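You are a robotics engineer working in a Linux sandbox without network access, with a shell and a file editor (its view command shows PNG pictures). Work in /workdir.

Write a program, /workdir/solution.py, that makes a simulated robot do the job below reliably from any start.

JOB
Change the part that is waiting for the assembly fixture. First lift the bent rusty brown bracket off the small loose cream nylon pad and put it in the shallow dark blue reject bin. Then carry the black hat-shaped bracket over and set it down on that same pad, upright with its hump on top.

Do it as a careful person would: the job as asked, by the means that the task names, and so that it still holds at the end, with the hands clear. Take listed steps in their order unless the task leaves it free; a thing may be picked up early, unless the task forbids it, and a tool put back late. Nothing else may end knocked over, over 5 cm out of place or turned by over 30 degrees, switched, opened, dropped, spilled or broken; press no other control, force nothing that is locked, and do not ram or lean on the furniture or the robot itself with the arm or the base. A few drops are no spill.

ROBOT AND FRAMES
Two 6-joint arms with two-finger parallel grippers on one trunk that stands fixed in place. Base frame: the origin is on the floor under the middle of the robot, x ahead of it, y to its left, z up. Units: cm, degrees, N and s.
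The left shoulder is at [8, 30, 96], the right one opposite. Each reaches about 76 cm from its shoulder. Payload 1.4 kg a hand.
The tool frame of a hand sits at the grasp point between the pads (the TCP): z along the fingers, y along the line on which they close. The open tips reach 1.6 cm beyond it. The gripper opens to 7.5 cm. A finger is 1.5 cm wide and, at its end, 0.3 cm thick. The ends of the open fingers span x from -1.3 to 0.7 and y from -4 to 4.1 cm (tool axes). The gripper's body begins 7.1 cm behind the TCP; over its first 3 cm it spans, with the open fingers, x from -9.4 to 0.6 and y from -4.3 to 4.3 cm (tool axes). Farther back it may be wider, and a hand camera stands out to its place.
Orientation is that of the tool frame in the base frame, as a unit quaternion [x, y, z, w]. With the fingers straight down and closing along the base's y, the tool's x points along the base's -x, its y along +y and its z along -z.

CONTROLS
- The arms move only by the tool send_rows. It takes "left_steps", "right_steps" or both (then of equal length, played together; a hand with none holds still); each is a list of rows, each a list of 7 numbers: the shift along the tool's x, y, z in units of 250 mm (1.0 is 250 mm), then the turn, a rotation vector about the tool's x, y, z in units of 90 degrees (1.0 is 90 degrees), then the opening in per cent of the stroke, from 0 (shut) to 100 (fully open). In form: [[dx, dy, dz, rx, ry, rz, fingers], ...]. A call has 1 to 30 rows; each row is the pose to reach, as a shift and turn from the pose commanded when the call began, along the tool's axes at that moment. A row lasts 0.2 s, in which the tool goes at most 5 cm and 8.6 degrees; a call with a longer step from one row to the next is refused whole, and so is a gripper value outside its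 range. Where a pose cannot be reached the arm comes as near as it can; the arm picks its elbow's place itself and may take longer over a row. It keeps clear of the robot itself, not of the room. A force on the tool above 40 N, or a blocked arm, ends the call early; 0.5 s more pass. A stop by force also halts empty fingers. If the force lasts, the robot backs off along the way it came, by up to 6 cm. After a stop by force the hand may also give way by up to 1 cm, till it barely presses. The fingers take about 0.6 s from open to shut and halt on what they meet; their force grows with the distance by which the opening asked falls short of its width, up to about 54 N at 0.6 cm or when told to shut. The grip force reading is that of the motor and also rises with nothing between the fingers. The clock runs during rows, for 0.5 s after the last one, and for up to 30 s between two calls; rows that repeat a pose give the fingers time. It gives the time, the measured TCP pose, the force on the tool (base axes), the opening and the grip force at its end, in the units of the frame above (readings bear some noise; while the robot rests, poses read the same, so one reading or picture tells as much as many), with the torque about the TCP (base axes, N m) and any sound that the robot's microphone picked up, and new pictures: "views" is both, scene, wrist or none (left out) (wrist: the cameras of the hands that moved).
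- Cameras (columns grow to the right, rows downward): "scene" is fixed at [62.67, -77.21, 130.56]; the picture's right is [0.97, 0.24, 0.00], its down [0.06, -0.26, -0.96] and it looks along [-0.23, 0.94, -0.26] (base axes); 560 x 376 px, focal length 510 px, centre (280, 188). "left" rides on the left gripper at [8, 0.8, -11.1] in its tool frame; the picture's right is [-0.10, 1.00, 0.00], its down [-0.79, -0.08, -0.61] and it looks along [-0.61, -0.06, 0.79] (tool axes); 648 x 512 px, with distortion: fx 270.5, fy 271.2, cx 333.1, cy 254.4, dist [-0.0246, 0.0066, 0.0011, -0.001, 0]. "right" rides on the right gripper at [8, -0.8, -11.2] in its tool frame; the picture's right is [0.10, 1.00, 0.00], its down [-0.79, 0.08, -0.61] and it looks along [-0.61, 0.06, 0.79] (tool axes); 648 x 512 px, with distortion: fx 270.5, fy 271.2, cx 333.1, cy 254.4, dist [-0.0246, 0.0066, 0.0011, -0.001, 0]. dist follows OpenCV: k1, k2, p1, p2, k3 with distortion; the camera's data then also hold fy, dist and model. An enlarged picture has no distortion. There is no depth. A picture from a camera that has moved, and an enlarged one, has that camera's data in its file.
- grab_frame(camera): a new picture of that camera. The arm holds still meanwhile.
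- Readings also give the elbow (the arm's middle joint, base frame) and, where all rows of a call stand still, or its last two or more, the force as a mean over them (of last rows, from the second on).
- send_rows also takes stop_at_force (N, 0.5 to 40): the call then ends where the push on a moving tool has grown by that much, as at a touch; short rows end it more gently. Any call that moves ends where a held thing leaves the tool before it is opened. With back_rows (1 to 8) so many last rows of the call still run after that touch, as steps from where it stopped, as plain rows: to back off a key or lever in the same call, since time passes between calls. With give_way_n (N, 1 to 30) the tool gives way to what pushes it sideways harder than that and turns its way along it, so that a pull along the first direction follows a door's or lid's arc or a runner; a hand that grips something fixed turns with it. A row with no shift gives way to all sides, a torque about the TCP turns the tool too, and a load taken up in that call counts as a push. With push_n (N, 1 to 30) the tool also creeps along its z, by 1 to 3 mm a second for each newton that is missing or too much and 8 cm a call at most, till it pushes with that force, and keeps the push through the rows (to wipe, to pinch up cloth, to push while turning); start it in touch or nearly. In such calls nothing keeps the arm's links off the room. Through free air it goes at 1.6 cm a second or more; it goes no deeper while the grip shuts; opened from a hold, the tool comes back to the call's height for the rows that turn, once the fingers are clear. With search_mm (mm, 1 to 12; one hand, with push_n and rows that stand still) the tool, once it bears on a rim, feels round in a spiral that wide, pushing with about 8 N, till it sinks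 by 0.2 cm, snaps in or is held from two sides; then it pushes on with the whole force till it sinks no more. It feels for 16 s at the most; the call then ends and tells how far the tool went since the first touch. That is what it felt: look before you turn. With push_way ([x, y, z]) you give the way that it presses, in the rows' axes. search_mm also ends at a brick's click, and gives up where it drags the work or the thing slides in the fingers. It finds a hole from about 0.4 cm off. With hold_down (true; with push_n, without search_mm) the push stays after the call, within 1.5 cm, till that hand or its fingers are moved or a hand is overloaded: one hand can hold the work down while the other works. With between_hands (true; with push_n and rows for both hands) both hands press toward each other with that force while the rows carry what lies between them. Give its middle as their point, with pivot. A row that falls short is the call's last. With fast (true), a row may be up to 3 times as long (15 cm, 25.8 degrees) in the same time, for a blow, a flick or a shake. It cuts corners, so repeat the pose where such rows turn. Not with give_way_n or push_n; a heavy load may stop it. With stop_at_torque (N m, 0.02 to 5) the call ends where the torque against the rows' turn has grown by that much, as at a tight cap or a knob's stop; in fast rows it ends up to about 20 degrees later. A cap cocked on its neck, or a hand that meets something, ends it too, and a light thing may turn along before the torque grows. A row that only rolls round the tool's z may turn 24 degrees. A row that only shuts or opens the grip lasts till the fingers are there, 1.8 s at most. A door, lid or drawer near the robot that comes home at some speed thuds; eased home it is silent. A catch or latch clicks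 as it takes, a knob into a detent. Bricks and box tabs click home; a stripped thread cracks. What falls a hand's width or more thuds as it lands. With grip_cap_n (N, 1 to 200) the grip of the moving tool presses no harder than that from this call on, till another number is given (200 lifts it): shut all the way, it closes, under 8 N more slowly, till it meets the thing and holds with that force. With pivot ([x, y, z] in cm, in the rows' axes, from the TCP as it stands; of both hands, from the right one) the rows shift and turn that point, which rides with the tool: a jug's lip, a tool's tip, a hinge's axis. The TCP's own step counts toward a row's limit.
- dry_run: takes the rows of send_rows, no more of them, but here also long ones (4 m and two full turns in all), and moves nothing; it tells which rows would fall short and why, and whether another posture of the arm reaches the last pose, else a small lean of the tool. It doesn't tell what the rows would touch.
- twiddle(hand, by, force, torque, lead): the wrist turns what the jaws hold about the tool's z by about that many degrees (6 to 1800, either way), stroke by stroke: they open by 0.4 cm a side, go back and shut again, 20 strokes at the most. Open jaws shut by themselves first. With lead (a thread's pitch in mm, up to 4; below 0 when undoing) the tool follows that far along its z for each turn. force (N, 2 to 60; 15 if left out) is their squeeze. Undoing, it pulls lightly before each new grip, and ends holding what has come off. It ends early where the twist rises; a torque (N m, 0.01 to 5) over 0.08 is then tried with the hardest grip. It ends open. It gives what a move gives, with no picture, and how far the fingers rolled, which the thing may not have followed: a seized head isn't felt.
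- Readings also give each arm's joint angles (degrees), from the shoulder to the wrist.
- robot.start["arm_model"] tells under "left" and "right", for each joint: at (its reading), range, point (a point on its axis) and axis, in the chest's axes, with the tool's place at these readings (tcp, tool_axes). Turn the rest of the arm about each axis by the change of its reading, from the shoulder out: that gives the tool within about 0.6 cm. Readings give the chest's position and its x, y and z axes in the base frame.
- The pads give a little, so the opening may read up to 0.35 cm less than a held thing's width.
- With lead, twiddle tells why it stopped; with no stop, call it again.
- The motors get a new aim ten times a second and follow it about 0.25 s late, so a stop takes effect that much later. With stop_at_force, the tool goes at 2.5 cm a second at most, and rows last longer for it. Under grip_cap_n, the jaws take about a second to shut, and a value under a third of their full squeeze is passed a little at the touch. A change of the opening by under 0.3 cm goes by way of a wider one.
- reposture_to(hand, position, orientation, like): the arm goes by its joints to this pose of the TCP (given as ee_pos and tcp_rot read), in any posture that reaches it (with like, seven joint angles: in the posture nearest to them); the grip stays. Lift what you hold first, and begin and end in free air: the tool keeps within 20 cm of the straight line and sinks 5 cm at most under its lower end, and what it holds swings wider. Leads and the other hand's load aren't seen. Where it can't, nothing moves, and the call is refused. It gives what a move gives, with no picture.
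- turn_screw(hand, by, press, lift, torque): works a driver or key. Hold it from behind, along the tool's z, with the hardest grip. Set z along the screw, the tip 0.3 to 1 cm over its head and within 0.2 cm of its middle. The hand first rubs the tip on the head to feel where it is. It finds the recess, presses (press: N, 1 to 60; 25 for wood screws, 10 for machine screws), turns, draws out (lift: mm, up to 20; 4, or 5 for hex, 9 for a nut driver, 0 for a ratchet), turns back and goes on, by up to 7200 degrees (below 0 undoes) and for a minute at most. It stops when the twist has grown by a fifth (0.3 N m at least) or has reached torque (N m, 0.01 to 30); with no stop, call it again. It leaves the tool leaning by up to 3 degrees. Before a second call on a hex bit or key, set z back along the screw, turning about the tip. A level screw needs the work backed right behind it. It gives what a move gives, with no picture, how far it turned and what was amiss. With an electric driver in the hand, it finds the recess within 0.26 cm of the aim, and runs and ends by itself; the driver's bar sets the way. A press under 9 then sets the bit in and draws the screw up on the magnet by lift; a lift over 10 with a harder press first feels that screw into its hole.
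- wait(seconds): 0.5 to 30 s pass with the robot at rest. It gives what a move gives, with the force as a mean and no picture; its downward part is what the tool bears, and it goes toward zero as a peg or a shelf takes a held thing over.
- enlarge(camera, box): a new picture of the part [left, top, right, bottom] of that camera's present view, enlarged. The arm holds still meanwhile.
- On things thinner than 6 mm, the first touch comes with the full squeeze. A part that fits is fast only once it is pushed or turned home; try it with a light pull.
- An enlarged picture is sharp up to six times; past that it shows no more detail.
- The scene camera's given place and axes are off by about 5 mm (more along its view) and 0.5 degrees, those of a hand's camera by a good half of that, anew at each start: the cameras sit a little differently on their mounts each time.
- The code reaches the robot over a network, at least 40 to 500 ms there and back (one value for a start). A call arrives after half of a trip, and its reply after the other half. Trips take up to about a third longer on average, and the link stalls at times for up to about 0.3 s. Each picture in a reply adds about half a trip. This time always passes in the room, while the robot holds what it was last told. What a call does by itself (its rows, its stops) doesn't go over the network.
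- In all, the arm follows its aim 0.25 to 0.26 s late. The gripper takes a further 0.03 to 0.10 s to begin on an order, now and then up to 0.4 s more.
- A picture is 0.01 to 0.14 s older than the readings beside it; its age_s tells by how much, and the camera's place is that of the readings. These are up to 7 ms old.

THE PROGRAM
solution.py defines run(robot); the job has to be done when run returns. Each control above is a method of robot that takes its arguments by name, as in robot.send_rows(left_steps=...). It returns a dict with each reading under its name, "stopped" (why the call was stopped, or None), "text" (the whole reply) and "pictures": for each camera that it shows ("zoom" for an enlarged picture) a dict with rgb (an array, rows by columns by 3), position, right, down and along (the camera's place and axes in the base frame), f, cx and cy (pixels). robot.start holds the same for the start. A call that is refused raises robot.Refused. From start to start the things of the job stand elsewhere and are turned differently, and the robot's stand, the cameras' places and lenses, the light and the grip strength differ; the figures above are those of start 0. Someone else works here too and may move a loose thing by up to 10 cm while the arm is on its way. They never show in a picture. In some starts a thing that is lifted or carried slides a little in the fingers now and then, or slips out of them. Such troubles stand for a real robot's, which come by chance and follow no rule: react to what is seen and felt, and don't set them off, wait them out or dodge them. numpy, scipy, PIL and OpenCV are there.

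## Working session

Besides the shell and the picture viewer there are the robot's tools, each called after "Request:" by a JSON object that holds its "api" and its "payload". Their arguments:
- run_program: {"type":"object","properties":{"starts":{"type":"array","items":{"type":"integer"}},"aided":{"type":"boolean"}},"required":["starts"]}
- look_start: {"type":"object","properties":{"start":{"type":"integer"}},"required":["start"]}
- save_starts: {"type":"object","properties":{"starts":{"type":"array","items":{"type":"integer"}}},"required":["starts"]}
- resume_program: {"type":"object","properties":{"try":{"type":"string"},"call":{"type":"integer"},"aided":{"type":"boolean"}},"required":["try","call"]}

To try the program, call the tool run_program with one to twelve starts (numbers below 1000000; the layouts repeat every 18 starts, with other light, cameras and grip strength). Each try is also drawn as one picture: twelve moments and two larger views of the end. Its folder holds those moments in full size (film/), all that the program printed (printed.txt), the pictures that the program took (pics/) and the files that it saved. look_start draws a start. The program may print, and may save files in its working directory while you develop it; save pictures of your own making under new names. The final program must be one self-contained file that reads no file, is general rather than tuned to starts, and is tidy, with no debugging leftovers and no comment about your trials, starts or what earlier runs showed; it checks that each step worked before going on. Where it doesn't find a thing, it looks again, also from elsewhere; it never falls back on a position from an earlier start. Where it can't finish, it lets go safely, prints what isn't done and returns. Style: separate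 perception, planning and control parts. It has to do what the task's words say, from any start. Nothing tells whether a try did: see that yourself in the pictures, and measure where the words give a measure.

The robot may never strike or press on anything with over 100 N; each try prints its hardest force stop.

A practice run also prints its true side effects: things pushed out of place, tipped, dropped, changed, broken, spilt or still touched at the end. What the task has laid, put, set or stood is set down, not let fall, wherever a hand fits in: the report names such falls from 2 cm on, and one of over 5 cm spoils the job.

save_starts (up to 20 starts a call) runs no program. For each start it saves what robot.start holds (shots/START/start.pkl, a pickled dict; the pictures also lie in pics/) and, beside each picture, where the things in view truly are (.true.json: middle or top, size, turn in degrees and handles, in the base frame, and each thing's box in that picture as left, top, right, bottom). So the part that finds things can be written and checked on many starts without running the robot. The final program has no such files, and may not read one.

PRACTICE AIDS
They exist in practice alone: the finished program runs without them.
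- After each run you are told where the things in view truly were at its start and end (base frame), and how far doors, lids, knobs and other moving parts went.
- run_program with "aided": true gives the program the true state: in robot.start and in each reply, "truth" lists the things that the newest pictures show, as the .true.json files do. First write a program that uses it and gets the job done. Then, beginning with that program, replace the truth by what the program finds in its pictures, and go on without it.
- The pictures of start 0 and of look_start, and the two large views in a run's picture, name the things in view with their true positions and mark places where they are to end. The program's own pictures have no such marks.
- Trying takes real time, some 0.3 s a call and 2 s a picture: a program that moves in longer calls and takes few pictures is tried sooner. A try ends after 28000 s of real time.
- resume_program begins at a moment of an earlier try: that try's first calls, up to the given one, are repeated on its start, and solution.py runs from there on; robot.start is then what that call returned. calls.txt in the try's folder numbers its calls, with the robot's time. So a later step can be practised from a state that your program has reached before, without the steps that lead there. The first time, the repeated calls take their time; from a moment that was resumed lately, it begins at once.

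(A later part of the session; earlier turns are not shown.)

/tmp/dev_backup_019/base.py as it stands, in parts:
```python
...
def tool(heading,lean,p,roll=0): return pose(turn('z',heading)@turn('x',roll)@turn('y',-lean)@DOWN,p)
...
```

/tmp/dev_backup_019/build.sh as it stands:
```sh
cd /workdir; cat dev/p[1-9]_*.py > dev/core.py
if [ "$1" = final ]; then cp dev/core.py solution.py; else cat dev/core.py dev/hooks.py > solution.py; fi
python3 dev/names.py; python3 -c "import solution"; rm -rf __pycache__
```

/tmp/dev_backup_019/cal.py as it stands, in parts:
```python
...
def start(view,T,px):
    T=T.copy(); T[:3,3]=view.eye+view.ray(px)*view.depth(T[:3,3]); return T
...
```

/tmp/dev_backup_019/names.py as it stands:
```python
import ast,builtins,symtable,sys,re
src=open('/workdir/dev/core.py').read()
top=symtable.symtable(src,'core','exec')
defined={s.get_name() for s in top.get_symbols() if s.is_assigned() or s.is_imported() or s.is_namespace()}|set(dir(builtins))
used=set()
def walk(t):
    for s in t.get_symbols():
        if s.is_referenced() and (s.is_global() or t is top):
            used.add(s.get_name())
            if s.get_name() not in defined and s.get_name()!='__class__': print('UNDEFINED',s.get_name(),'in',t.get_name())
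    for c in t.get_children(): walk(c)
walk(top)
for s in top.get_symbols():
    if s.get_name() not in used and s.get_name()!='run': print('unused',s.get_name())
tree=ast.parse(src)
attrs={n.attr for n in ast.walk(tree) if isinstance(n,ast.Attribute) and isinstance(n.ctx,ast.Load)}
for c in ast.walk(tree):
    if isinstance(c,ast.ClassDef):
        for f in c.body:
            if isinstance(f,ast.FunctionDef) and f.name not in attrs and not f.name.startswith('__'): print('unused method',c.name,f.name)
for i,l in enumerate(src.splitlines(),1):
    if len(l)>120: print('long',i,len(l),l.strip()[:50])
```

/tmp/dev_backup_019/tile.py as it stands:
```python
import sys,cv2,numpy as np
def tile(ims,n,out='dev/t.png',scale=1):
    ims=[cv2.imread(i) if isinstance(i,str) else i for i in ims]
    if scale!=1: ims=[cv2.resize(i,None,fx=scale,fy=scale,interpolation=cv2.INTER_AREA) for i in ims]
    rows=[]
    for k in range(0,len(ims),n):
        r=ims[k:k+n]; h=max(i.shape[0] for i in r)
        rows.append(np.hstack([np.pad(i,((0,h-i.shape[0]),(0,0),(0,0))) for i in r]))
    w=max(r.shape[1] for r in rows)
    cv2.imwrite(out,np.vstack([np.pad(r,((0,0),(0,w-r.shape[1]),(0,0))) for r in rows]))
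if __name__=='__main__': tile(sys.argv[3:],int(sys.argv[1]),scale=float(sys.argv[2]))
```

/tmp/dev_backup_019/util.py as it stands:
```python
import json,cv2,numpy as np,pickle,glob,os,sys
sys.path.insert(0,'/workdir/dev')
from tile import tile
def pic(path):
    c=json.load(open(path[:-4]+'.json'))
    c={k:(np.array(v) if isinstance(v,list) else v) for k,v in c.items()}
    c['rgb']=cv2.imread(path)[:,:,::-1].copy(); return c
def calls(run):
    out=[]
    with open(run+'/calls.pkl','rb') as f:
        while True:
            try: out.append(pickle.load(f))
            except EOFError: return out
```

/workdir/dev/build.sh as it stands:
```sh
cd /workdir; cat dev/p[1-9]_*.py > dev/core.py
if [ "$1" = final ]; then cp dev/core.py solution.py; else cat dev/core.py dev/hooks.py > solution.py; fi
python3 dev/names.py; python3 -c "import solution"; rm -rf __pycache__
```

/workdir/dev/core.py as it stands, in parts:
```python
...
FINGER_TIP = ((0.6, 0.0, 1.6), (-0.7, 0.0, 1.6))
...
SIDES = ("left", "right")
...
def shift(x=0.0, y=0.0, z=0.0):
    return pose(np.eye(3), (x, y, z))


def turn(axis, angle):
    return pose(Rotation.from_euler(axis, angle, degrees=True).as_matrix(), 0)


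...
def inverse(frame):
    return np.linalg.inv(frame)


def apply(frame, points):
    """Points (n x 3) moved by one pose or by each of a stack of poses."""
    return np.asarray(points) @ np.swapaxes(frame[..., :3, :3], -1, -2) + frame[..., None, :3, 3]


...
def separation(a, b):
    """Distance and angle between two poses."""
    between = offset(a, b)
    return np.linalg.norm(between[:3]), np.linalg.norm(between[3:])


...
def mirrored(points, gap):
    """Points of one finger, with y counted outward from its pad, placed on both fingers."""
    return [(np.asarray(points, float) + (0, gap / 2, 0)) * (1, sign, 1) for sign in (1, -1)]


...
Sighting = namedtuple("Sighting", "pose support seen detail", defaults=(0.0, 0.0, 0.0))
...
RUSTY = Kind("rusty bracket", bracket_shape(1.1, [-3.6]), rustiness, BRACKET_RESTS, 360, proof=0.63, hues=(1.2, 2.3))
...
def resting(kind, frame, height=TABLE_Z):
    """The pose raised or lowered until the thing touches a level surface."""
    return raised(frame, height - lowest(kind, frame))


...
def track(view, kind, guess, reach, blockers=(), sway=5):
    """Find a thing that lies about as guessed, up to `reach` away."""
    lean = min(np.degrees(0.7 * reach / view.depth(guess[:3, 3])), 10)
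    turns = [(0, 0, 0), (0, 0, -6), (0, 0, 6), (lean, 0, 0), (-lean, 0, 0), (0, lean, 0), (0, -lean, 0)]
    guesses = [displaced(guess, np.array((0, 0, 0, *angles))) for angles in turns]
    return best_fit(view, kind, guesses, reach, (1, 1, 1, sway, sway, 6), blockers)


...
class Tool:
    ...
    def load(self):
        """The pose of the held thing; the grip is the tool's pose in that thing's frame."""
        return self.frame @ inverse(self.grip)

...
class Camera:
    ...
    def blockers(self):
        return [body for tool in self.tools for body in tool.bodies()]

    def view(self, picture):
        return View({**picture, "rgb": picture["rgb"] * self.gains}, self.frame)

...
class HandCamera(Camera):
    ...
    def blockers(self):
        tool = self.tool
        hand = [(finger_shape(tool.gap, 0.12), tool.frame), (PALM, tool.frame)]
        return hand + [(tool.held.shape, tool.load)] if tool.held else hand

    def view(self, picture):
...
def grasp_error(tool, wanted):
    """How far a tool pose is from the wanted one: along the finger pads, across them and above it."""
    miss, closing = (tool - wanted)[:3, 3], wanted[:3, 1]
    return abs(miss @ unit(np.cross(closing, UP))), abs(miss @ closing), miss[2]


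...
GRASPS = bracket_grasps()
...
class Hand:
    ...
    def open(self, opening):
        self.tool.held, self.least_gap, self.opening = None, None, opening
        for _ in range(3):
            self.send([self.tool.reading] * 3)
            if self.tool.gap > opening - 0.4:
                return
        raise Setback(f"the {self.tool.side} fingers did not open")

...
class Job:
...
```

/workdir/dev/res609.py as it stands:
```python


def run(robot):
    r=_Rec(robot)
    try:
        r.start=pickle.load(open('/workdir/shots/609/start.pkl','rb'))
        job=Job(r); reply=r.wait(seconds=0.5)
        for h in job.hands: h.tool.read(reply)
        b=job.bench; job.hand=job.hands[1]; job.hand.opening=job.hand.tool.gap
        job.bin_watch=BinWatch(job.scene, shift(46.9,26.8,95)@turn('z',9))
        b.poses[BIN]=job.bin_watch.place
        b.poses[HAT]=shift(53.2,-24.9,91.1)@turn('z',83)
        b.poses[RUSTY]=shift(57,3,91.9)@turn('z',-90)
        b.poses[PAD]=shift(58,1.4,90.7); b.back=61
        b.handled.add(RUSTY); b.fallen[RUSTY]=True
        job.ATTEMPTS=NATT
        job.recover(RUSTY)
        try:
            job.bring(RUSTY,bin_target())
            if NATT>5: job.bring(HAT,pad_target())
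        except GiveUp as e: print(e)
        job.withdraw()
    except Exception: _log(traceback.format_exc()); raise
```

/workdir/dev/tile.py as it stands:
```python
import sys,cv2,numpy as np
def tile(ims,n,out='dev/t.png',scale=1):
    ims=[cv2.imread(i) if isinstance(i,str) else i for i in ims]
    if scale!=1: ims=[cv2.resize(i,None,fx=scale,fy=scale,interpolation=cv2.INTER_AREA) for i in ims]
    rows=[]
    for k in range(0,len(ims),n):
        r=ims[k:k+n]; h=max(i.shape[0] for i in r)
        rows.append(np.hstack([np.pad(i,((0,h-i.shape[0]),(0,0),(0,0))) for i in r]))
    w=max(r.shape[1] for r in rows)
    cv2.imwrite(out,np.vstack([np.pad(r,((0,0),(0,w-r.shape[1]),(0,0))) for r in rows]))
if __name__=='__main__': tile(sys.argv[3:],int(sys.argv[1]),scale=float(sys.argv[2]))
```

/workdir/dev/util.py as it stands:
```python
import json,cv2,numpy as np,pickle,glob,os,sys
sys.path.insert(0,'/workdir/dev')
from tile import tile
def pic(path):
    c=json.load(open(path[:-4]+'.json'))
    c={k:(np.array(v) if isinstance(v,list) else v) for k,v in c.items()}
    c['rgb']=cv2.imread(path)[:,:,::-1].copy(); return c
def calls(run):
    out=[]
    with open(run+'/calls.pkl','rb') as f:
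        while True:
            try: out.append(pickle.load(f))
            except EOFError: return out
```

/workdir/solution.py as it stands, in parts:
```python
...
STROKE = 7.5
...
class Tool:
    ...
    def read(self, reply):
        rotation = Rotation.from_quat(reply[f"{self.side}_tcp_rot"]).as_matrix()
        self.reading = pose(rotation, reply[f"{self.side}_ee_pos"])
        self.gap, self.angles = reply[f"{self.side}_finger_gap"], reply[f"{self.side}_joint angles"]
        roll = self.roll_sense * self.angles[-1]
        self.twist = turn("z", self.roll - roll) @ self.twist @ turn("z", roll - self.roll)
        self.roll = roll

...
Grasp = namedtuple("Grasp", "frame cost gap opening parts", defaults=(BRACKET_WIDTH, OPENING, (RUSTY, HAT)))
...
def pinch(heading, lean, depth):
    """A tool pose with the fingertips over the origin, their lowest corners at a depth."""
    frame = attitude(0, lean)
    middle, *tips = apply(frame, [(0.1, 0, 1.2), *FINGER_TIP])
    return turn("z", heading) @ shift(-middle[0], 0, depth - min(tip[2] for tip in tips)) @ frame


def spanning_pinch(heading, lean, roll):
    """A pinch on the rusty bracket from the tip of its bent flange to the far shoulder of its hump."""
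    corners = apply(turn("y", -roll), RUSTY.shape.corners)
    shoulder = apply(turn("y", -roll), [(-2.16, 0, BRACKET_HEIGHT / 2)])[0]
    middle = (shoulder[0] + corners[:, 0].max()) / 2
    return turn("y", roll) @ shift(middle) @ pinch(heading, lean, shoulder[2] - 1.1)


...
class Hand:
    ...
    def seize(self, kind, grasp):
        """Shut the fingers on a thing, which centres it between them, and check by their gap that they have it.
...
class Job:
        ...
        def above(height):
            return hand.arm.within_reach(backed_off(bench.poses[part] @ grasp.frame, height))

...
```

```bash
cd /workdir && cat > dev/t44.py <<'E'
import sys; sys.path.insert(0,'dev')
from util import *
from core import *
class R: pass
r=R(); r.start=pickle.load(open('shots/609/start.pkl','rb'))
job=Job(r)
span=[g for g in GRASPS if g.gap==6.5]
for side,ids in ((1,'059 062 068 074 080'),(0,'098 101 109 115 120'),(0,'135 137 144 149 155'),(1,'171 173 178 184 189'),(1,'203 205 210 216 221')):
    h=job.hands[side]; cam=h.camera; f=Sighting(shift(57.5,4,91.5)@turn('z',-89)@turn('y',-12))
    for i in ids.split():
        p=pic(f'runs/051_start609/pics/{i}_zoom.png'); v=cam.view(p)
        f=track(v,RUSTY,f.pose,4,cam.blockers())
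        rel=inverse(f.pose)@h.tool.frame
        P=resting(RUSTY,shift(58.1,5.3,92)@turn('z',-89)@turn('y',-12)); T=P@rel
        g=min(span,key=lambda g:separation(g.frame,rel)[1])
        tips=apply(T,np.concatenate(mirrored(FINGER_TIP,7.5)))
        print(SIDES[side],i,round(f.support,2),'err',np.round(grasp_error(T,P@g.frame),2),'tips z',tips[:,2].round(2),'y',tips[::2,1].round(1))
E
python3 dev/t44.py
```

```text
right 059 0.92 err [0.42 0.32 5.92] tips z [97.62 98.53 96.53 97.45] y [ 7.1 -0.3]
right 062 0.89 err [0.   0.15 2.89] tips z [94.6  95.51 93.49 94.4 ] y [8.  0.6]
right 068 0.89 err [0.05 0.18 0.81] tips z [92.44 93.36 91.49 92.41] y [8.3 0.8]
right 074 0.86 err [0.   0.29 0.79] tips z [92.42 93.35 91.48 92.4 ] y [8.4 0.9]
right 080 0.86 err [0.31 0.39 0.86] tips z [92.5  93.43 91.47 92.4 ] y [8.5 1.1]
left 098 0.91 err [0.27 1.3  5.93] tips z [97.65 98.55 96.5  97.4 ] y [ 6.1 -1.3]
left 101 0.88 err [0.16 0.27 2.73] tips z [94.28 95.15 93.42 94.3 ] y [7.5 0.1]
left 109 0.92 err [0.14 0.02 0.72] tips z [92.26 93.12 91.48 92.34] y [8.1 0.6]
left 115 0.9 err [0.07 0.02 0.67] tips z [92.18 93.05 91.45 92.32] y [8.1 0.6]
left 120 0.9 err [0.13 0.   0.7 ] tips z [92.19 93.06 91.45 92.32] y [8.  0.6]
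left 135 0.93 err [0.09 0.22 5.65] tips z [97.1  97.97 96.43 97.3 ] y [ 7.2 -0.3]
left 137 0.89 err [0.14 0.35 3.  ] tips z [94.59 95.43 93.68 94.52] y [ 7.4 -0. ]
left 144 0.93 err [0.02 0.27 0.78] tips z [92.28 93.14 91.49 92.35] y [7.7 0.3]
left 149 0.91 err [0.11 0.2  0.69] tips z [92.11 92.98 91.48 92.35] y [7.8 0.3]
left 155 0.9 err [0.16 0.16 0.74] tips z [92.24 93.11 91.48 92.36] y [7.8 0.4]
right 171 0.93 err [0.91 0.18 5.29] tips z [96.98 97.88 95.91 96.81] y [ 7.3 -0.1]
right 173 0.89 err [0.27 0.02 3.25] tips z [94.96 95.87 93.85 94.76] y [7.8 0.4]
right 178 0.9 err [0.6  0.38 0.88] tips z [92.53 93.47 91.48 92.42] y [8.5 1. ]
right 184 0.83 err [0.12 0.2  0.79] tips z [92.43 93.35 91.47 92.39] y [8.3 0.8]
right 189 0.81 err [0.31 0.23 1.06] tips z [92.66 93.6  91.71 92.65] y [8.3 0.8]
right 203 0.89 err [0.61 0.49 5.54] tips z [97.22 98.14 96.18 97.09] y [ 7.  -0.4]
right 205 0.92 err [0.33 0.02 3.2 ] tips z [94.91 95.82 93.82 94.74] y [7.8 0.4]
right 210 0.86 err [0.48 0.37 0.9 ] tips z [92.58 93.52 91.48 92.42] y [8.5 1. ]
right 216 0.8 err [0.25 0.32 0.84] tips z [92.46 93.4  91.47 92.41] y [8.4 1. ]
right 221 0.82 err [0.14 0.36 0.85] tips z [92.48 93.41 91.46 92.39] y [8.5 1. ]
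```

```bash
cd /workdir && cat > dev/sub.py <<'E'
import glob
def sub(old,new):
    hits=[p for p in sorted(glob.glob('/workdir/dev/p[1-9]_*.py')) if old in open(p).read()]
    assert len(hits)==1,(old,hits)
    s=open(hits[0]).read(); assert s.count(old)==1,old
    open(hits[0],'w').write(s.replace(old,new))
E
python3 - <<'E'
import sys; sys.path.insert(0,'dev')
from sub import sub
sub("def spanning_pinch(heading, lean, roll):","def spanning_pinch(heading, lean, roll, depth):")
sub("from the tip of its bent flange to the far shoulder of its hump.","from the tip of its bent flange to a depth below the far shoulder of its hump.")
sub("shoulder[2] - 1.1)","shoulder[2] - depth)")
sub("spanning_pinch(across, lean, 19)","spanning_pinch(across, lean, 19, 1.1)")
sub("""            # Propped on something: across its width, less deep.
            grasps.append(Grasp(pinch(along, lean, -0.1), 1.5))
""","""            # Propped on something: across its width or spanning, less deep.
            grasps.append(Grasp(pinch(along, lean, -0.1), 1.5))
            grasps.append(Grasp(spanning_pinch(across, lean, 15, 0.7), 4.0, 6.6, STROKE, (RUSTY,)))
""")
sub("""        self.bin_watch = None
""","""        self.bin_watch, self.balked = None, False
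""")
sub('''        """Take a part up, looking at it anew at each stage of the way down."""
''','''        """Take a part up, looking at it anew at each stage of the way down.

        Once the fingers have been balked on that way, a shallower hold will do.
        """
''')
sub("for most_up in (0.3, 0.3, 0.55):","for most_up in (0.3, 0.55, 0.9) if self.balked else (0.3, 0.3, 0.55):")
sub("""                hand.seize(part, grasp)
""","""                self.balked = False
                hand.seize(part, grasp)
""")
sub("""        hand.arm.snags.append(above(0))
""","""        self.balked = True
        hand.arm.snags.append(above(0))
""")
E
sh dev/build.sh && python3 dev/t43.py | tail -n +5 && (echo "NATT=8"; cat dev/res609.py) >> solution.py
```

```text
y 5.3 92.0115649694871
left 88 6.6 4.0 [  1.   3. -36.] 15.1 room 0.1 spare 0.8
y 6.0 92.0115649694871
```

Request:
{"api": "resume_program", "payload": {"try": "runs/051_start609", "call": 101}}

```text
start 609: the program ran to its end; ended at 440 s after 144 calls; force stops 0; side effects: none; picture: runs/054_start609/film.png
truly, at the start (base frame, cm): bent rusty bracket middle [58.0, 1.6, 91.9], turned -90.0 degrees; blue reject bin middle [46.9, 26.8, 95.0], turned -171.0 degrees; black hat bracket middle [53.2, -24.9, 91.1], turned 83.0 degrees; spare nylon rest pad middle [58.0, 1.4, 90.7], turned -90.0 degrees
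truly, at the end (base frame, cm): bent rusty bracket middle [50.2, 23.0, 91.5], turned 118.0 degrees; blue reject bin middle [46.9, 26.8, 95.0], turned -171.0 degrees; black hat bracket middle [57.2, 0.9, 92.5], turned 29.0 degrees; spare nylon rest pad middle [57.0, 0.7, 90.7], turned -94.0 degrees
truly, parts that move: front left clamp arm turns from 0 (shut) to 115 (open) degrees: 115 at the start, 115 to 115 on the way, 115 at the end; fixture clamp switch turns from 0 (shut) to 90 (open) degrees: 0 at the start, 0 to 0 on the way, 0 at the end; main switch turns from 0 (shut) to 90 (open) degrees: 90 at the start, 90 to 90 on the way, 90 at the end; front right clamp arm turns from 0 (shut) to 115 (open) degrees: 115 at the start, 115 to 115 on the way, 115 at the end
Looking again: the rusty bracket has slipped.
Looking again: the hat bracket has slipped.
```

```bash
cd /workdir && grep -v "  mv \|follow\|fingers\|GOAL" runs/054_start609/log.txt | cut -c1-150 | head -60
```

```text
[2 189s]    track reject bin [46.2 27.8 95.8] y9 t0 s0.91 v1.00 e0.86 d[-0.7  1.   0.8] [ 0.  0. -0.]
[8 195s]    identify rusty bracket [56.9  3.9 91.8] y-94 t14 s0.85 v1.00 e0.67 
[9 195s] GRASP rusty bracket left [56.1  2.9 93.6] h-4 r1 l42 op7.5 c4.0 sp4.2 rm0.5
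[13 217s]    track rusty bracket [57.1  3.6 91.7] y-94 t14 s0.91 v1.00 e0.78 d[ 0.2 -0.3 -0.5] [-0. -0. -0.]
[13 217s]    align l same drift [-0.2  0.3  0.5] twist [-0.  0. -0.]
[13 217s] GRASP rusty bracket left [56.1  2.9 93.6] h-4 r1 l42 op7.5 c4.0 sp4.1 rm0.5
[15 221s]    track rusty bracket [57.   4.  92.2] y-94 t14 s0.87 v1.00 e0.77 d[0.  0.1 0. ] [-0. -0.  0.]
[15 221s]    align l same drift [-0.2  0.2  0.5] twist [-0.  0.  0.]
[18 225s]    track rusty bracket [57.1  4.2 92.2] y-94 t14 s0.92 v0.96 e0.86 d[0.2 0.3 0. ] [-0. -0.  0.]
[18 225s]    align l same drift [-0.4 -0.1  0.5] twist [-0.  0.  0.]
[21 230s]    hold [ 0.07 -0.1   0.01] [ 3.  0. -3.] s0.83 gap 6.58 tip [ 0.82 -0.21 -0.45]
[27 240s]    hold [ 0.01  0.   -0.  ] [-0.  0. -0.] s0.92 gap 6.58 tip [ 0.82 -0.21 -0.44]
[29 242s]    hold [ 0.  0. -0.] [0. 0. 0.] s0.92 gap 6.58 tip [ 0.82 -0.2  -0.44]
[33 248s] SETBACK the rusty bracket has slipped
[42 263s]    identify rusty bracket [48.  -8.6 91.4] y169 t2 s0.66 v1.00 e0.68 
[43 263s] GRASP rusty bracket left [47.4 -8.4 92. ] h-11 r0 l36 op6.4 c0.0 sp2.6 rm4.2
[47 280s]    track rusty bracket [48.3 -8.8 91.4] y168 t3 s0.96 v1.00 e0.74 d[ 0.3 -0.2  0.3] [-1.  3. -0.]
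[47 280s]    align l same drift [-1.   0.   0.2] twist [-1. -2.  1.]
[47 280s] GRASP rusty bracket left [47.3 -8.4 92. ] h-11 r0 l40 op6.4 c0.0 sp3.1 rm3.7
[50 286s]    track rusty bracket [48.1 -8.4 91.2] y169 t0 s0.88 v1.00 e0.79 d[0.1 0.2 0. ] [-0. -0.  0.]
[50 286s]    align l same drift [-1.2 -0.1  0.2] twist [-1. -2.  1.]
[56 294s]    track rusty bracket [48.1 -8.6 91.1] y169 t0 s0.84 v1.02 e0.85 d[ 0.2 -0.  -0. ] [ 0. -0.  0.]
[56 294s]    align l same drift [-1.3 -0.1  0.2] twist [-1. -2.  1.]
[61 298s]    track rusty bracket [48.  -8.6 91.2] y168 t0 s0.77 v1.00 e0.79 d[-0.  -0.1 -0. ] [-0. -0. -0.]
[61 298s]    align l same drift [-1.3 -0.   0.2] twist [-2. -1.  1.]
[64 302s]    hold [-0.   -0.01  0.08] [ 1. -0.  0.] s0.88 gap 4.34 tip [ 0.18 -0.02 -0.91]
[69 310s] SLIDE [ 0.45 -0.04 -0.11] [-0. -1.  0.] s0.92 gap 4.34 tip [-0.23 -0.06 -0.72]
[69 310s]    track reject bin [45.7 27.  95.6] y10 t1 s0.91 v0.41 e0.72 d[-1.2  0.2  0.6] [0. 1. 1.]
[69 310s]    align l same drift [-0.2 -0.3 -0.3] twist [-1.  1.  2.]
[73 318s]    hold [ 0.07  0.02 -0.04] [-0.  1. -0.] s0.73 gap 4.34 tip [-0.32 -0.04 -0.7 ]
[81 328s] TOUCH True above -0.23 leeway 2.5 load [50.  22.6 91.2] y116 t3
[84 334s]    track rusty bracket [50.  22.8 91.3] y117 t3 s0.68 v0.74 e0.70 d[ 0.   0.2 -0.2] [3. 1. 1.]
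[86 338s]    track rusty bracket [49.9 22.7 90.9] y116 t1 s0.82 v0.99 e0.78 d[-0.1  0.1 -0.5] [-0.  1.  0.]
[88 343s] GRASP hat bracket right [ 53.1 -25.7  91.9] h83 r0 l44 op6.4 c0.0 sp3.1 rm2.2
[92 350s]    track hat bracket [ 52.7 -24.7  91. ] y81 t6 s0.99 v1.00 e0.91 d[-0.5  0.2 -0.1] [ 2.  6. -2.]
[92 350s]    align r same drift [-0.1  0.1  0.1] twist [ 2.  1. -6.]
[92 350s] GRASP hat bracket right [ 53.1 -25.7  91.9] h83 r0 l44 op6.4 c0.0 sp1.5 rm2.2
[95 355s]    track hat bracket [ 53.3 -25.   91.2] y83 t0 s0.99 v1.00 e0.96 d[ 0.1 -0.1  0.1] [ 0.  0. -0.]
[95 355s]    align r same drift [-0.2  0.2 -0. ] twist [ 3.  1. -6.]
[97 358s]    track hat bracket [ 53.2 -25.   91.1] y83 t0 s0.99 v1.00 e0.94 d[-0.  -0.1 -0. ] [-0. -0.  0.]
[97 358s]    align r same drift [-0.2  0.3  0. ] twist [ 3.  1. -6.]
[100 365s] SETBACK the hat bracket has slipped
[109 381s]    identify hat bracket [ 52.  -24.7  90.4] y86 t1 s0.84 v1.00 e0.85 
[110 381s] GRASP hat bracket right [ 51.9 -25.5  91.9] h86 r0 l44 op6.4 c0.0 sp1.2 rm2.6
[114 393s]    track hat bracket [ 52.5 -24.7  91.1] y83 t0 s0.99 v1.00 e0.89 d[ 0.5 -0.  -0. ] [-0.  0. -2.]
[114 393s]    align r same drift [-0.6  0.3  0.1] twist [ 1.  1. -8.]
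[114 393s] GRASP hat bracket right [ 51.9 -25.4  91.9] h86 r0 l40 op6.4 c0.0 sp2.0 rm3.2
[117 397s]    track hat bracket [ 51.9 -24.6  91.1] y86 t0 s0.99 v1.00 e0.91 d[-0.1  0.2  0. ] [0. 0. 1.]
[117 397s]    align r same drift [-0.6  0.1  0.1] twist [ 2.  1. -7.]
[121 402s]    track hat bracket [ 51.9 -24.8  91.1] y86 t0 s0.99 v1.00 e0.95 d[-0. -0. -0.] [ 0. -0. -0.]
[121 402s]    align r same drift [-0.6  0.1  0.1] twist [ 1.  1. -7.]
[124 407s]    hold [-0.06 -0.   -0.07] [-0. -0.  1.] s0.94 gap 4.34 tip [-0.1  -0.01 -0.89]
[131 416s]    hold [0.02 0.02 0.01] [-1.  0. -0.] s0.86 gap 4.34 tip [-0.09 -0.04 -0.87]
[131 416s]    track pad [56.9 -0.6 89.7] y-1 t3 s0.94 v1.00 e0.80 d[-1.1 -2.  -1. ] [-3. -0. -1.]
[131 416s]    align r same drift [0.5 1.8 1.2] twist [-1. -3. -6.]
[133 419s]    hold [0.   0.01 0.01] [-0.  0. -0.] s0.81 gap 4.34 tip [-0.1  -0.05 -0.86]
[133 419s]    track pad [58.   1.6 90.9] y-0 t1 s0.78 v0.58 e0.70 d[-0.   0.2  0.2] [ 1. -1. -0.]
[139 427s] TOUCH True above 0.33 leeway 0.9 load [58.1  1.7 92.8] y33 t1
[142 431s]    track hat bracket [58.1  1.6 92.7] y32 t1 s0.97 v1.00 e0.90 d[-0.1 -0.1  0.2] [-1.  1. -0.]
```

```bash
cd /workdir && sh dev/build.sh && awk 'length>120' dev/core.py
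```

```text
(no output)
```

Request:
{"api": "run_program", "payload": {"starts": [612,613,614,615,616,617,621,627,645,663,681,699]}}

```text
start 612: the program ran to its end; ended at 224 s after 120 calls; force stops 0; side effects: none; picture: runs/055_start612/film.png
truly, at the start (base frame, cm): bent rusty bracket middle [58.0, 14.8, 91.9], turned -90.0 degrees; blue reject bin middle [48.7, 49.7, 95.0], turned -25.0 degrees; black hat bracket middle [54.2, -9.8, 91.1], turned 64.0 degrees; spare nylon rest pad middle [58.0, 14.6, 90.7], turned -90.0 degrees
truly, at the end (base frame, cm): bent rusty bracket middle [49.2, 54.1, 91.5], turned 83.0 degrees; blue reject bin middle [48.7, 49.7, 95.0], turned -25.0 degrees; black hat bracket middle [58.5, 14.9, 92.5], turned 42.0 degrees; spare nylon rest pad middle [57.9, 14.8, 90.7], turned -90.0 degrees
truly, parts that move: fixture clamp switch turns from 0 (shut) to 90 (open) degrees: 0 at the start, 0 to 0 on the way, 0 at the end; main switch turns from 0 (shut) to 90 (open) degrees: 90 at the start, 90 to 90 on the way, 90 at the end
Done: the rusty bracket is in the reject bin and the hat bracket stands on the pad.

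start 613: the program ran to its end; ended at 209 s after 120 calls; force stops 0; side effects: none; picture: runs/055_start613/film.png
truly, at the start (base frame, cm): bent rusty bracket middle [58.0, 13.1, 91.9], turned -90.0 degrees; blue reject bin middle [48.9, 42.3, 95.0], turned -18.0 degrees; black hat bracket middle [58.1, 2.2, 91.1], turned -10.0 degrees; spare nylon rest pad middle [58.0, 12.9, 90.7], turned -90.0 degrees; fixture clamp switch middle [68.3, -44.0, 98.8], turned to 0.0 degrees (shut 0.0, open 90.0)
truly, at the end (base frame, cm): bent rusty bracket middle [48.4, 44.0, 91.5], turned 72.0 degrees; blue reject bin middle [48.9, 42.3, 95.0], turned -18.0 degrees; black hat bracket middle [58.0, 12.8, 92.5], turned 27.0 degrees; spare nylon rest pad middle [58.0, 12.8, 90.7], turned -90.0 degrees
truly, parts that move: fixture clamp switch turns from 0 (shut) to 90 (open) degrees: 0 at the start, 0 to 0 on the way, 0 at the end; front left clamp arm turns from 0 (shut) to 115 (open) degrees: 115 at the start, 115 to 115 on the way, 115 at the end
Done: the rusty bracket is in the reject bin and the hat bracket stands on the pad.

start 614: the program ran to its end; ended at 225 s after 119 calls; force stops 0; side effects: bent rusty bracket was let fall 2 cm into its place; picture: runs/055_start614/film.png
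truly, at the start (base frame, cm): bent rusty bracket middle [63.0, -13.3, 91.9], turned -90.0 degrees; blue reject bin middle [52.7, 15.2, 95.0], turned -11.0 degrees; black hat bracket middle [50.6, -19.0, 91.1], turned 58.0 degrees; spare nylon rest pad middle [63.0, -13.5, 90.7], turned -90.0 degrees
truly, at the end (base frame, cm): bent rusty bracket middle [49.6, 11.4, 91.5], turned 178.0 degrees; blue reject bin middle [52.7, 15.2, 95.0], turned -11.0 degrees; black hat bracket middle [63.1, -13.4, 92.5], turned 35.0 degrees; spare nylon rest pad middle [62.9, -13.7, 90.7], turned -90.0 degrees
truly, parts that move: front left clamp arm turns from 0 (shut) to 115 (open) degrees: 115 at the start, 115 to 115 on the way, 115 at the end; fixture clamp switch turns from 0 (shut) to 90 (open) degrees: 0 at the start, 0 to 0 on the way, 0 at the end; main switch turns from 0 (shut) to 90 (open) degrees: 90 at the start, 90 to 90 on the way, 90 at the end
Done: the rusty bracket is in the reject bin and the hat bracket stands on the pad.

start 615: the program ran to its end; ended at 286 s after 167 calls; force stops 0; side effects: none; picture: runs/055_start615/film.png
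truly, at the start (base frame, cm): bent rusty bracket middle [68.0, -16.9, 91.9], turned -90.0 degrees; blue reject bin middle [60.6, 13.2, 95.0], turned -9.0 degrees; black hat bracket middle [58.2, -23.9, 91.1], turned -89.0 degrees; spare nylon rest pad middle [68.0, -17.1, 90.7], turned -90.0 degrees
truly, at the end (base frame, cm): bent rusty bracket middle [62.9, 8.7, 91.5], turned -80.0 degrees; blue reject bin middle [60.6, 13.2, 95.0], turned -9.0 degrees; black hat bracket middle [68.4, -17.1, 92.5], turned -54.0 degrees; spare nylon rest pad middle [67.9, -17.1, 90.7], turned -89.0 degrees
truly, parts that move: front left clamp arm turns from 0 (shut) to 115 (open) degrees: 115 at the start, 115 to 115 on the way, 115 at the end
Looking again: the fingers did not close on the hat bracket.
Done: the rusty bracket is in the reject bin and the hat bracket stands on the pad.

start 616: the program ran to its end; ended at 304 s after 156 calls; force stops 0; side effects: none; picture: runs/055_start616/film.png
truly, at the start (base frame, cm): bent rusty bracket middle [58.0, -5.0, 91.9], turned -90.0 degrees; blue reject bin middle [49.2, 24.0, 95.0], turned 167.0 degrees; black hat bracket middle [51.0, -32.8, 91.1], turned -68.0 degrees; spare nylon rest pad middle [58.0, -5.2, 90.7], turned -90.0 degrees
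truly, at the end (base frame, cm): bent rusty bracket middle [49.7, 19.8, 91.5], turned -85.0 degrees; blue reject bin middle [49.2, 24.0, 95.0], turned 167.0 degrees; black hat bracket middle [58.6, -5.4, 92.5], turned 37.0 degrees; spare nylon rest pad middle [57.8, -5.6, 90.7], turned -90.0 degrees
truly, parts that move: front left clamp arm turns from 0 (shut) to 115 (open) degrees: 115 at the start, 115 to 115 on the way, 115 at the end; fixture clamp switch turns from 0 (shut) to 90 (open) degrees: 0 at the start, 0 to 0 on the way, 0 at the end; gun test button slides from 0 (shut) to 4 (open) mm: -0 at the start, -0 to -0 on the way, -0 at the end; main switch turns from 0 (shut) to 90 (open) degrees: 90 at the start, 90 to 90 on the way, 90 at the end
Looking again: the rusty bracket is not where it was.
Done: the rusty bracket is in the reject bin and the hat bracket stands on the pad.

start 617: the program ran to its end; ended at 221 s after 106 calls; force stops 0; side effects: none; picture: runs/055_start617/film.png
truly, at the start (base frame, cm): bent rusty bracket middle [53.0, -7.3, 91.9], turned -90.0 degrees; blue reject bin middle [47.5, 17.0, 95.0], turned 7.0 degrees; black hat bracket middle [41.9, -16.5, 91.1], turned -96.0 degrees; spare nylon rest pad middle [53.0, -7.5, 90.7], turned -90.0 degrees
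truly, at the end (base frame, cm): blue reject bin middle [47.5, 17.0, 95.0], turned 7.0 degrees; black hat bracket middle [53.2, -7.1, 92.5], turned -142.0 degrees; spare nylon rest pad middle [52.9, -7.6, 90.7], turned -90.0 degrees; fixture clamp switch middle [63.3, -49.0, 98.8], turned to 0.0 degrees (shut 0.0, open 90.0)
truly, parts that move: fixture clamp switch turns from 0 (shut) to 90 (open) degrees: 0 at the start, 0 to 0 on the way, 0 at the end; front right clamp arm turns from 0 (shut) to 115 (open) degrees: 115 at the start, 115 to 115 on the way, 115 at the end
Looking again: the hat bracket is not where it was.
Done: the rusty bracket is in the reject bin and the hat bracket stands on the pad.

start 621: the program ran to its end; ended at 218 s after 131 calls; force stops 0; side effects: none; picture: runs/055_start621/film.png
truly, at the start (base frame, cm): bent rusty bracket middle [63.0, -4.4, 91.9], turned -90.0 degrees; blue reject bin middle [50.3, 35.3, 95.0], turned -179.0 degrees; black hat bracket middle [64.7, -27.5, 91.1], turned 0.0 degrees; spare nylon rest pad middle [63.0, -4.6, 90.7], turned -90.0 degrees; fixture clamp switch middle [73.3, -39.0, 98.8], turned to 0.0 degrees (shut 0.0, open 90.0)
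truly, at the end (base frame, cm): bent rusty bracket middle [50.5, 39.6, 91.5], turned 91.0 degrees; blue reject bin middle [50.3, 35.3, 95.0], turned -179.0 degrees; black hat bracket middle [63.1, -4.5, 92.5], turned 30.0 degrees; spare nylon rest pad middle [62.9, -4.8, 90.7], turned -89.0 degrees
truly, parts that move: fixture clamp switch turns from 0 (shut) to 90 (open) degrees: 0 at the start, 0 to 0 on the way, 0 at the end; main switch turns from 0 (shut) to 90 (open) degrees: 90 at the start, 90 to 90 on the way, 90 at the end; front right clamp arm turns from 0 (shut) to 115 (open) degrees: 115 at the start, 115 to 115 on the way, 115 at the end; gun test button slides from 0 (shut) to 4 (open) mm: -0 at the start, -0 to -0 on the way, -0 at the end; far clamp switch turns from 0 (shut) to 90 (open) degrees: 90 at the start, 90 to 90 on the way, 90 at the end; reset button slides from 0 (shut) to 4 (open) mm: -0 at the start, -0 to -0 on the way, -0 at the end; emergency stop button slides from 0 (shut) to 8 (open) mm: 0 at the start, 0 to 0 on the way, 0 at the end; air valve lever turns from 0 (shut) to 90 (open) degrees: 90 at the start, 90 to 90 on the way, 90 at the end
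Done: the rusty bracket is in the reject bin and the hat bracket stands on the pad.

start 627: the program ran to its end; ended at 445 s after 212 calls; force stops 0; side effects: none; picture: runs/055_start627/film.png
truly, at the start (base frame, cm): bent rusty bracket middle [58.0, 1.6, 91.9], turned -90.0 degrees; blue reject bin middle [46.9, 26.8, 95.0], turned -171.0 degrees; black hat bracket middle [53.2, -24.9, 91.1], turned 83.0 degrees; spare nylon rest pad middle [58.0, 1.4, 90.7], turned -90.0 degrees
truly, at the end (base frame, cm): bent rusty bracket middle [49.4, 23.5, 91.5], turned -62.0 degrees; blue reject bin middle [47.2, 28.0, 95.0], turned -170.0 degrees; black hat bracket middle [58.3, 1.1, 92.5], turned 35.0 degrees; spare nylon rest pad middle [57.9, 0.9, 90.7], turned -90.0 degrees
truly, parts that move: front left clamp arm turns from 0 (shut) to 115 (open) degrees: 115 at the start, 115 to 115 on the way, 115 at the end; fixture clamp switch turns from 0 (shut) to 90 (open) degrees: 0 at the start, 0 to 0 on the way, 0 at the end; main switch turns from 0 (shut) to 90 (open) degrees: 90 at the start, 90 to 90 on the way, 90 at the end; front right clamp arm turns from 0 (shut) to 115 (open) degrees: 115 at the start, 115 to 115 on the way, 115 at the end; far clamp switch turns from 0 (shut) to 90 (open) degrees: 90 at the start, 90 to 90 on the way, 90 at the end
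Looking again: the rusty bracket is not where it was.
Looking again: the left hand has met something.
Done: the rusty bracket is in the reject bin and the hat bracket stands on the pad.

start 645: the program ran to its end; ended at 236 s after 121 calls; force stops 0; side effects: none; picture: runs/055_start645/film.png
truly, at the start (base frame, cm): bent rusty bracket middle [58.0, 1.6, 91.9], turned -90.0 degrees; blue reject bin middle [46.9, 26.8, 95.0], turned -171.0 degrees; black hat bracket middle [53.2, -24.9, 91.1], turned 83.0 degrees; spare nylon rest pad middle [58.0, 1.4, 90.7], turned -90.0 degrees
truly, at the end (base frame, cm): bent rusty bracket middle [49.0, 22.6, 91.5], turned -63.0 degrees; blue reject bin middle [46.9, 26.8, 95.0], turned -171.0 degrees; black hat bracket middle [58.2, 0.9, 92.5], turned 32.0 degrees; spare nylon rest pad middle [57.9, 1.1, 90.7], turned -90.0 degrees
truly, parts that move: fixture clamp switch turns from 0 (shut) to 90 (open) degrees: 0 at the start, 0 to 0 on the way, 0 at the end; main switch turns from 0 (shut) to 90 (open) degrees: 90 at the start, 90 to 90 on the way, 90 at the end; front right clamp arm turns from 0 (shut) to 115 (open) degrees: 115 at the start, 115 to 115 on the way, 115 at the end
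Done: the rusty bracket is in the reject bin and the hat bracket stands on the pad.

start 663: the program ran to its end; ended at 285 s after 158 calls; force stops 0; side effects: none; picture: runs/055_start663/film.png
truly, at the start (base frame, cm): bent rusty bracket middle [58.0, 1.6, 91.9], turned -90.0 degrees; blue reject bin middle [46.9, 26.8, 95.0], turned -171.0 degrees; black hat bracket middle [53.2, -24.9, 91.1], turned 83.0 degrees; spare nylon rest pad middle [58.0, 1.4, 90.7], turned -90.0 degrees
truly, at the end (base frame, cm): bent rusty bracket middle [47.4, 25.4, 91.5], turned 81.0 degrees; blue reject bin middle [46.9, 26.8, 95.0], turned -171.0 degrees; black hat bracket middle [57.8, 0.6, 92.5], turned 36.0 degrees; spare nylon rest pad middle [57.8, 0.9, 90.7], turned -90.0 degrees
truly, parts that move: fixture clamp switch turns from 0 (shut) to 90 (open) degrees: 0 at the start, 0 to 0 on the way, 0 at the end; main switch turns from 0 (shut) to 90 (open) degrees: 90 at the start, 90 to 90 on the way, 90 at the end; gun test button slides from 0 (shut) to 4 (open) mm: -0 at the start, -0 to -0 on the way, -0 at the end; front right clamp arm turns from 0 (shut) to 115 (open) degrees: 115 at the start, 115 to 115 on the way, 115 at the end
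Looking again: the hat bracket has slipped.
Done: the rusty bracket is in the reject bin and the hat bracket stands on the pad.

start 681: the program ran to its end; ended at 393 s after 202 calls; force stops 0; side effects: none; picture: runs/055_start681/film.png
truly, at the start (base frame, cm): bent rusty bracket middle [58.0, 1.6, 91.9], turned -90.0 degrees; blue reject bin middle [46.9, 26.8, 95.0], turned -171.0 degrees; black hat bracket middle [53.2, -24.9, 91.1], turned 83.0 degrees; spare nylon rest pad middle [58.0, 1.4, 90.7], turned -90.0 degrees
truly, at the end (base frame, cm): bent rusty bracket middle [47.9, 22.5, 91.5], turned 117.0 degrees; blue reject bin middle [46.9, 26.8, 95.0], turned -171.0 degrees; black hat bracket middle [58.3, 1.2, 92.5], turned 32.0 degrees; spare nylon rest pad middle [57.9, 1.1, 90.7], turned -90.0 degrees
truly, parts that move: fixture clamp switch turns from 0 (shut) to 90 (open) degrees: 0 at the start, 0 to 0 on the way, 0 at the end; main switch turns from 0 (shut) to 90 (open) degrees: 90 at the start, 90 to 90 on the way, 90 at the end; far clamp switch turns from 0 (shut) to 90 (open) degrees: 90 at the start, 90 to 90 on the way, 90 at the end
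Looking again: the rusty bracket is not where it was.
Looking again: the rusty bracket is not where it was.
Done: the rusty bracket is in the reject bin and the hat bracket stands on the pad.

start 699: the program ran to its end; ended at 283 s after 135 calls; force stops 0; side effects: none; picture: runs/055_start699/film.png
truly, at the start (base frame, cm): bent rusty bracket middle [58.0, 1.6, 91.9], turned -90.0 degrees; blue reject bin middle [46.9, 26.8, 95.0], turned -171.0 degrees; black hat bracket middle [53.2, -24.9, 91.1], turned 83.0 degrees; spare nylon rest pad middle [58.0, 1.4, 90.7], turned -90.0 degrees
truly, at the end (base frame, cm): bent rusty bracket middle [49.3, 22.6, 91.5], turned -63.0 degrees; blue reject bin middle [46.9, 26.8, 95.0], turned -171.0 degrees; black hat bracket middle [57.9, 1.0, 92.5], turned 32.0 degrees; spare nylon rest pad middle [57.9, 1.1, 90.7], turned -91.0 degrees
truly, parts that move: front left clamp arm turns from 0 (shut) to 115 (open) degrees: 115 at the start, 115 to 115 on the way, 115 at the end; main switch turns from 0 (shut) to 90 (open) degrees: 90 at the start, 90 to 90 on the way, 90 at the end; front right clamp arm turns from 0 (shut) to 115 (open) degrees: 115 at the start, 115 to 115 on the way, 115 at the end
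Done: the rusty bracket is in the reject bin and the hat bracket stands on the pad.
```

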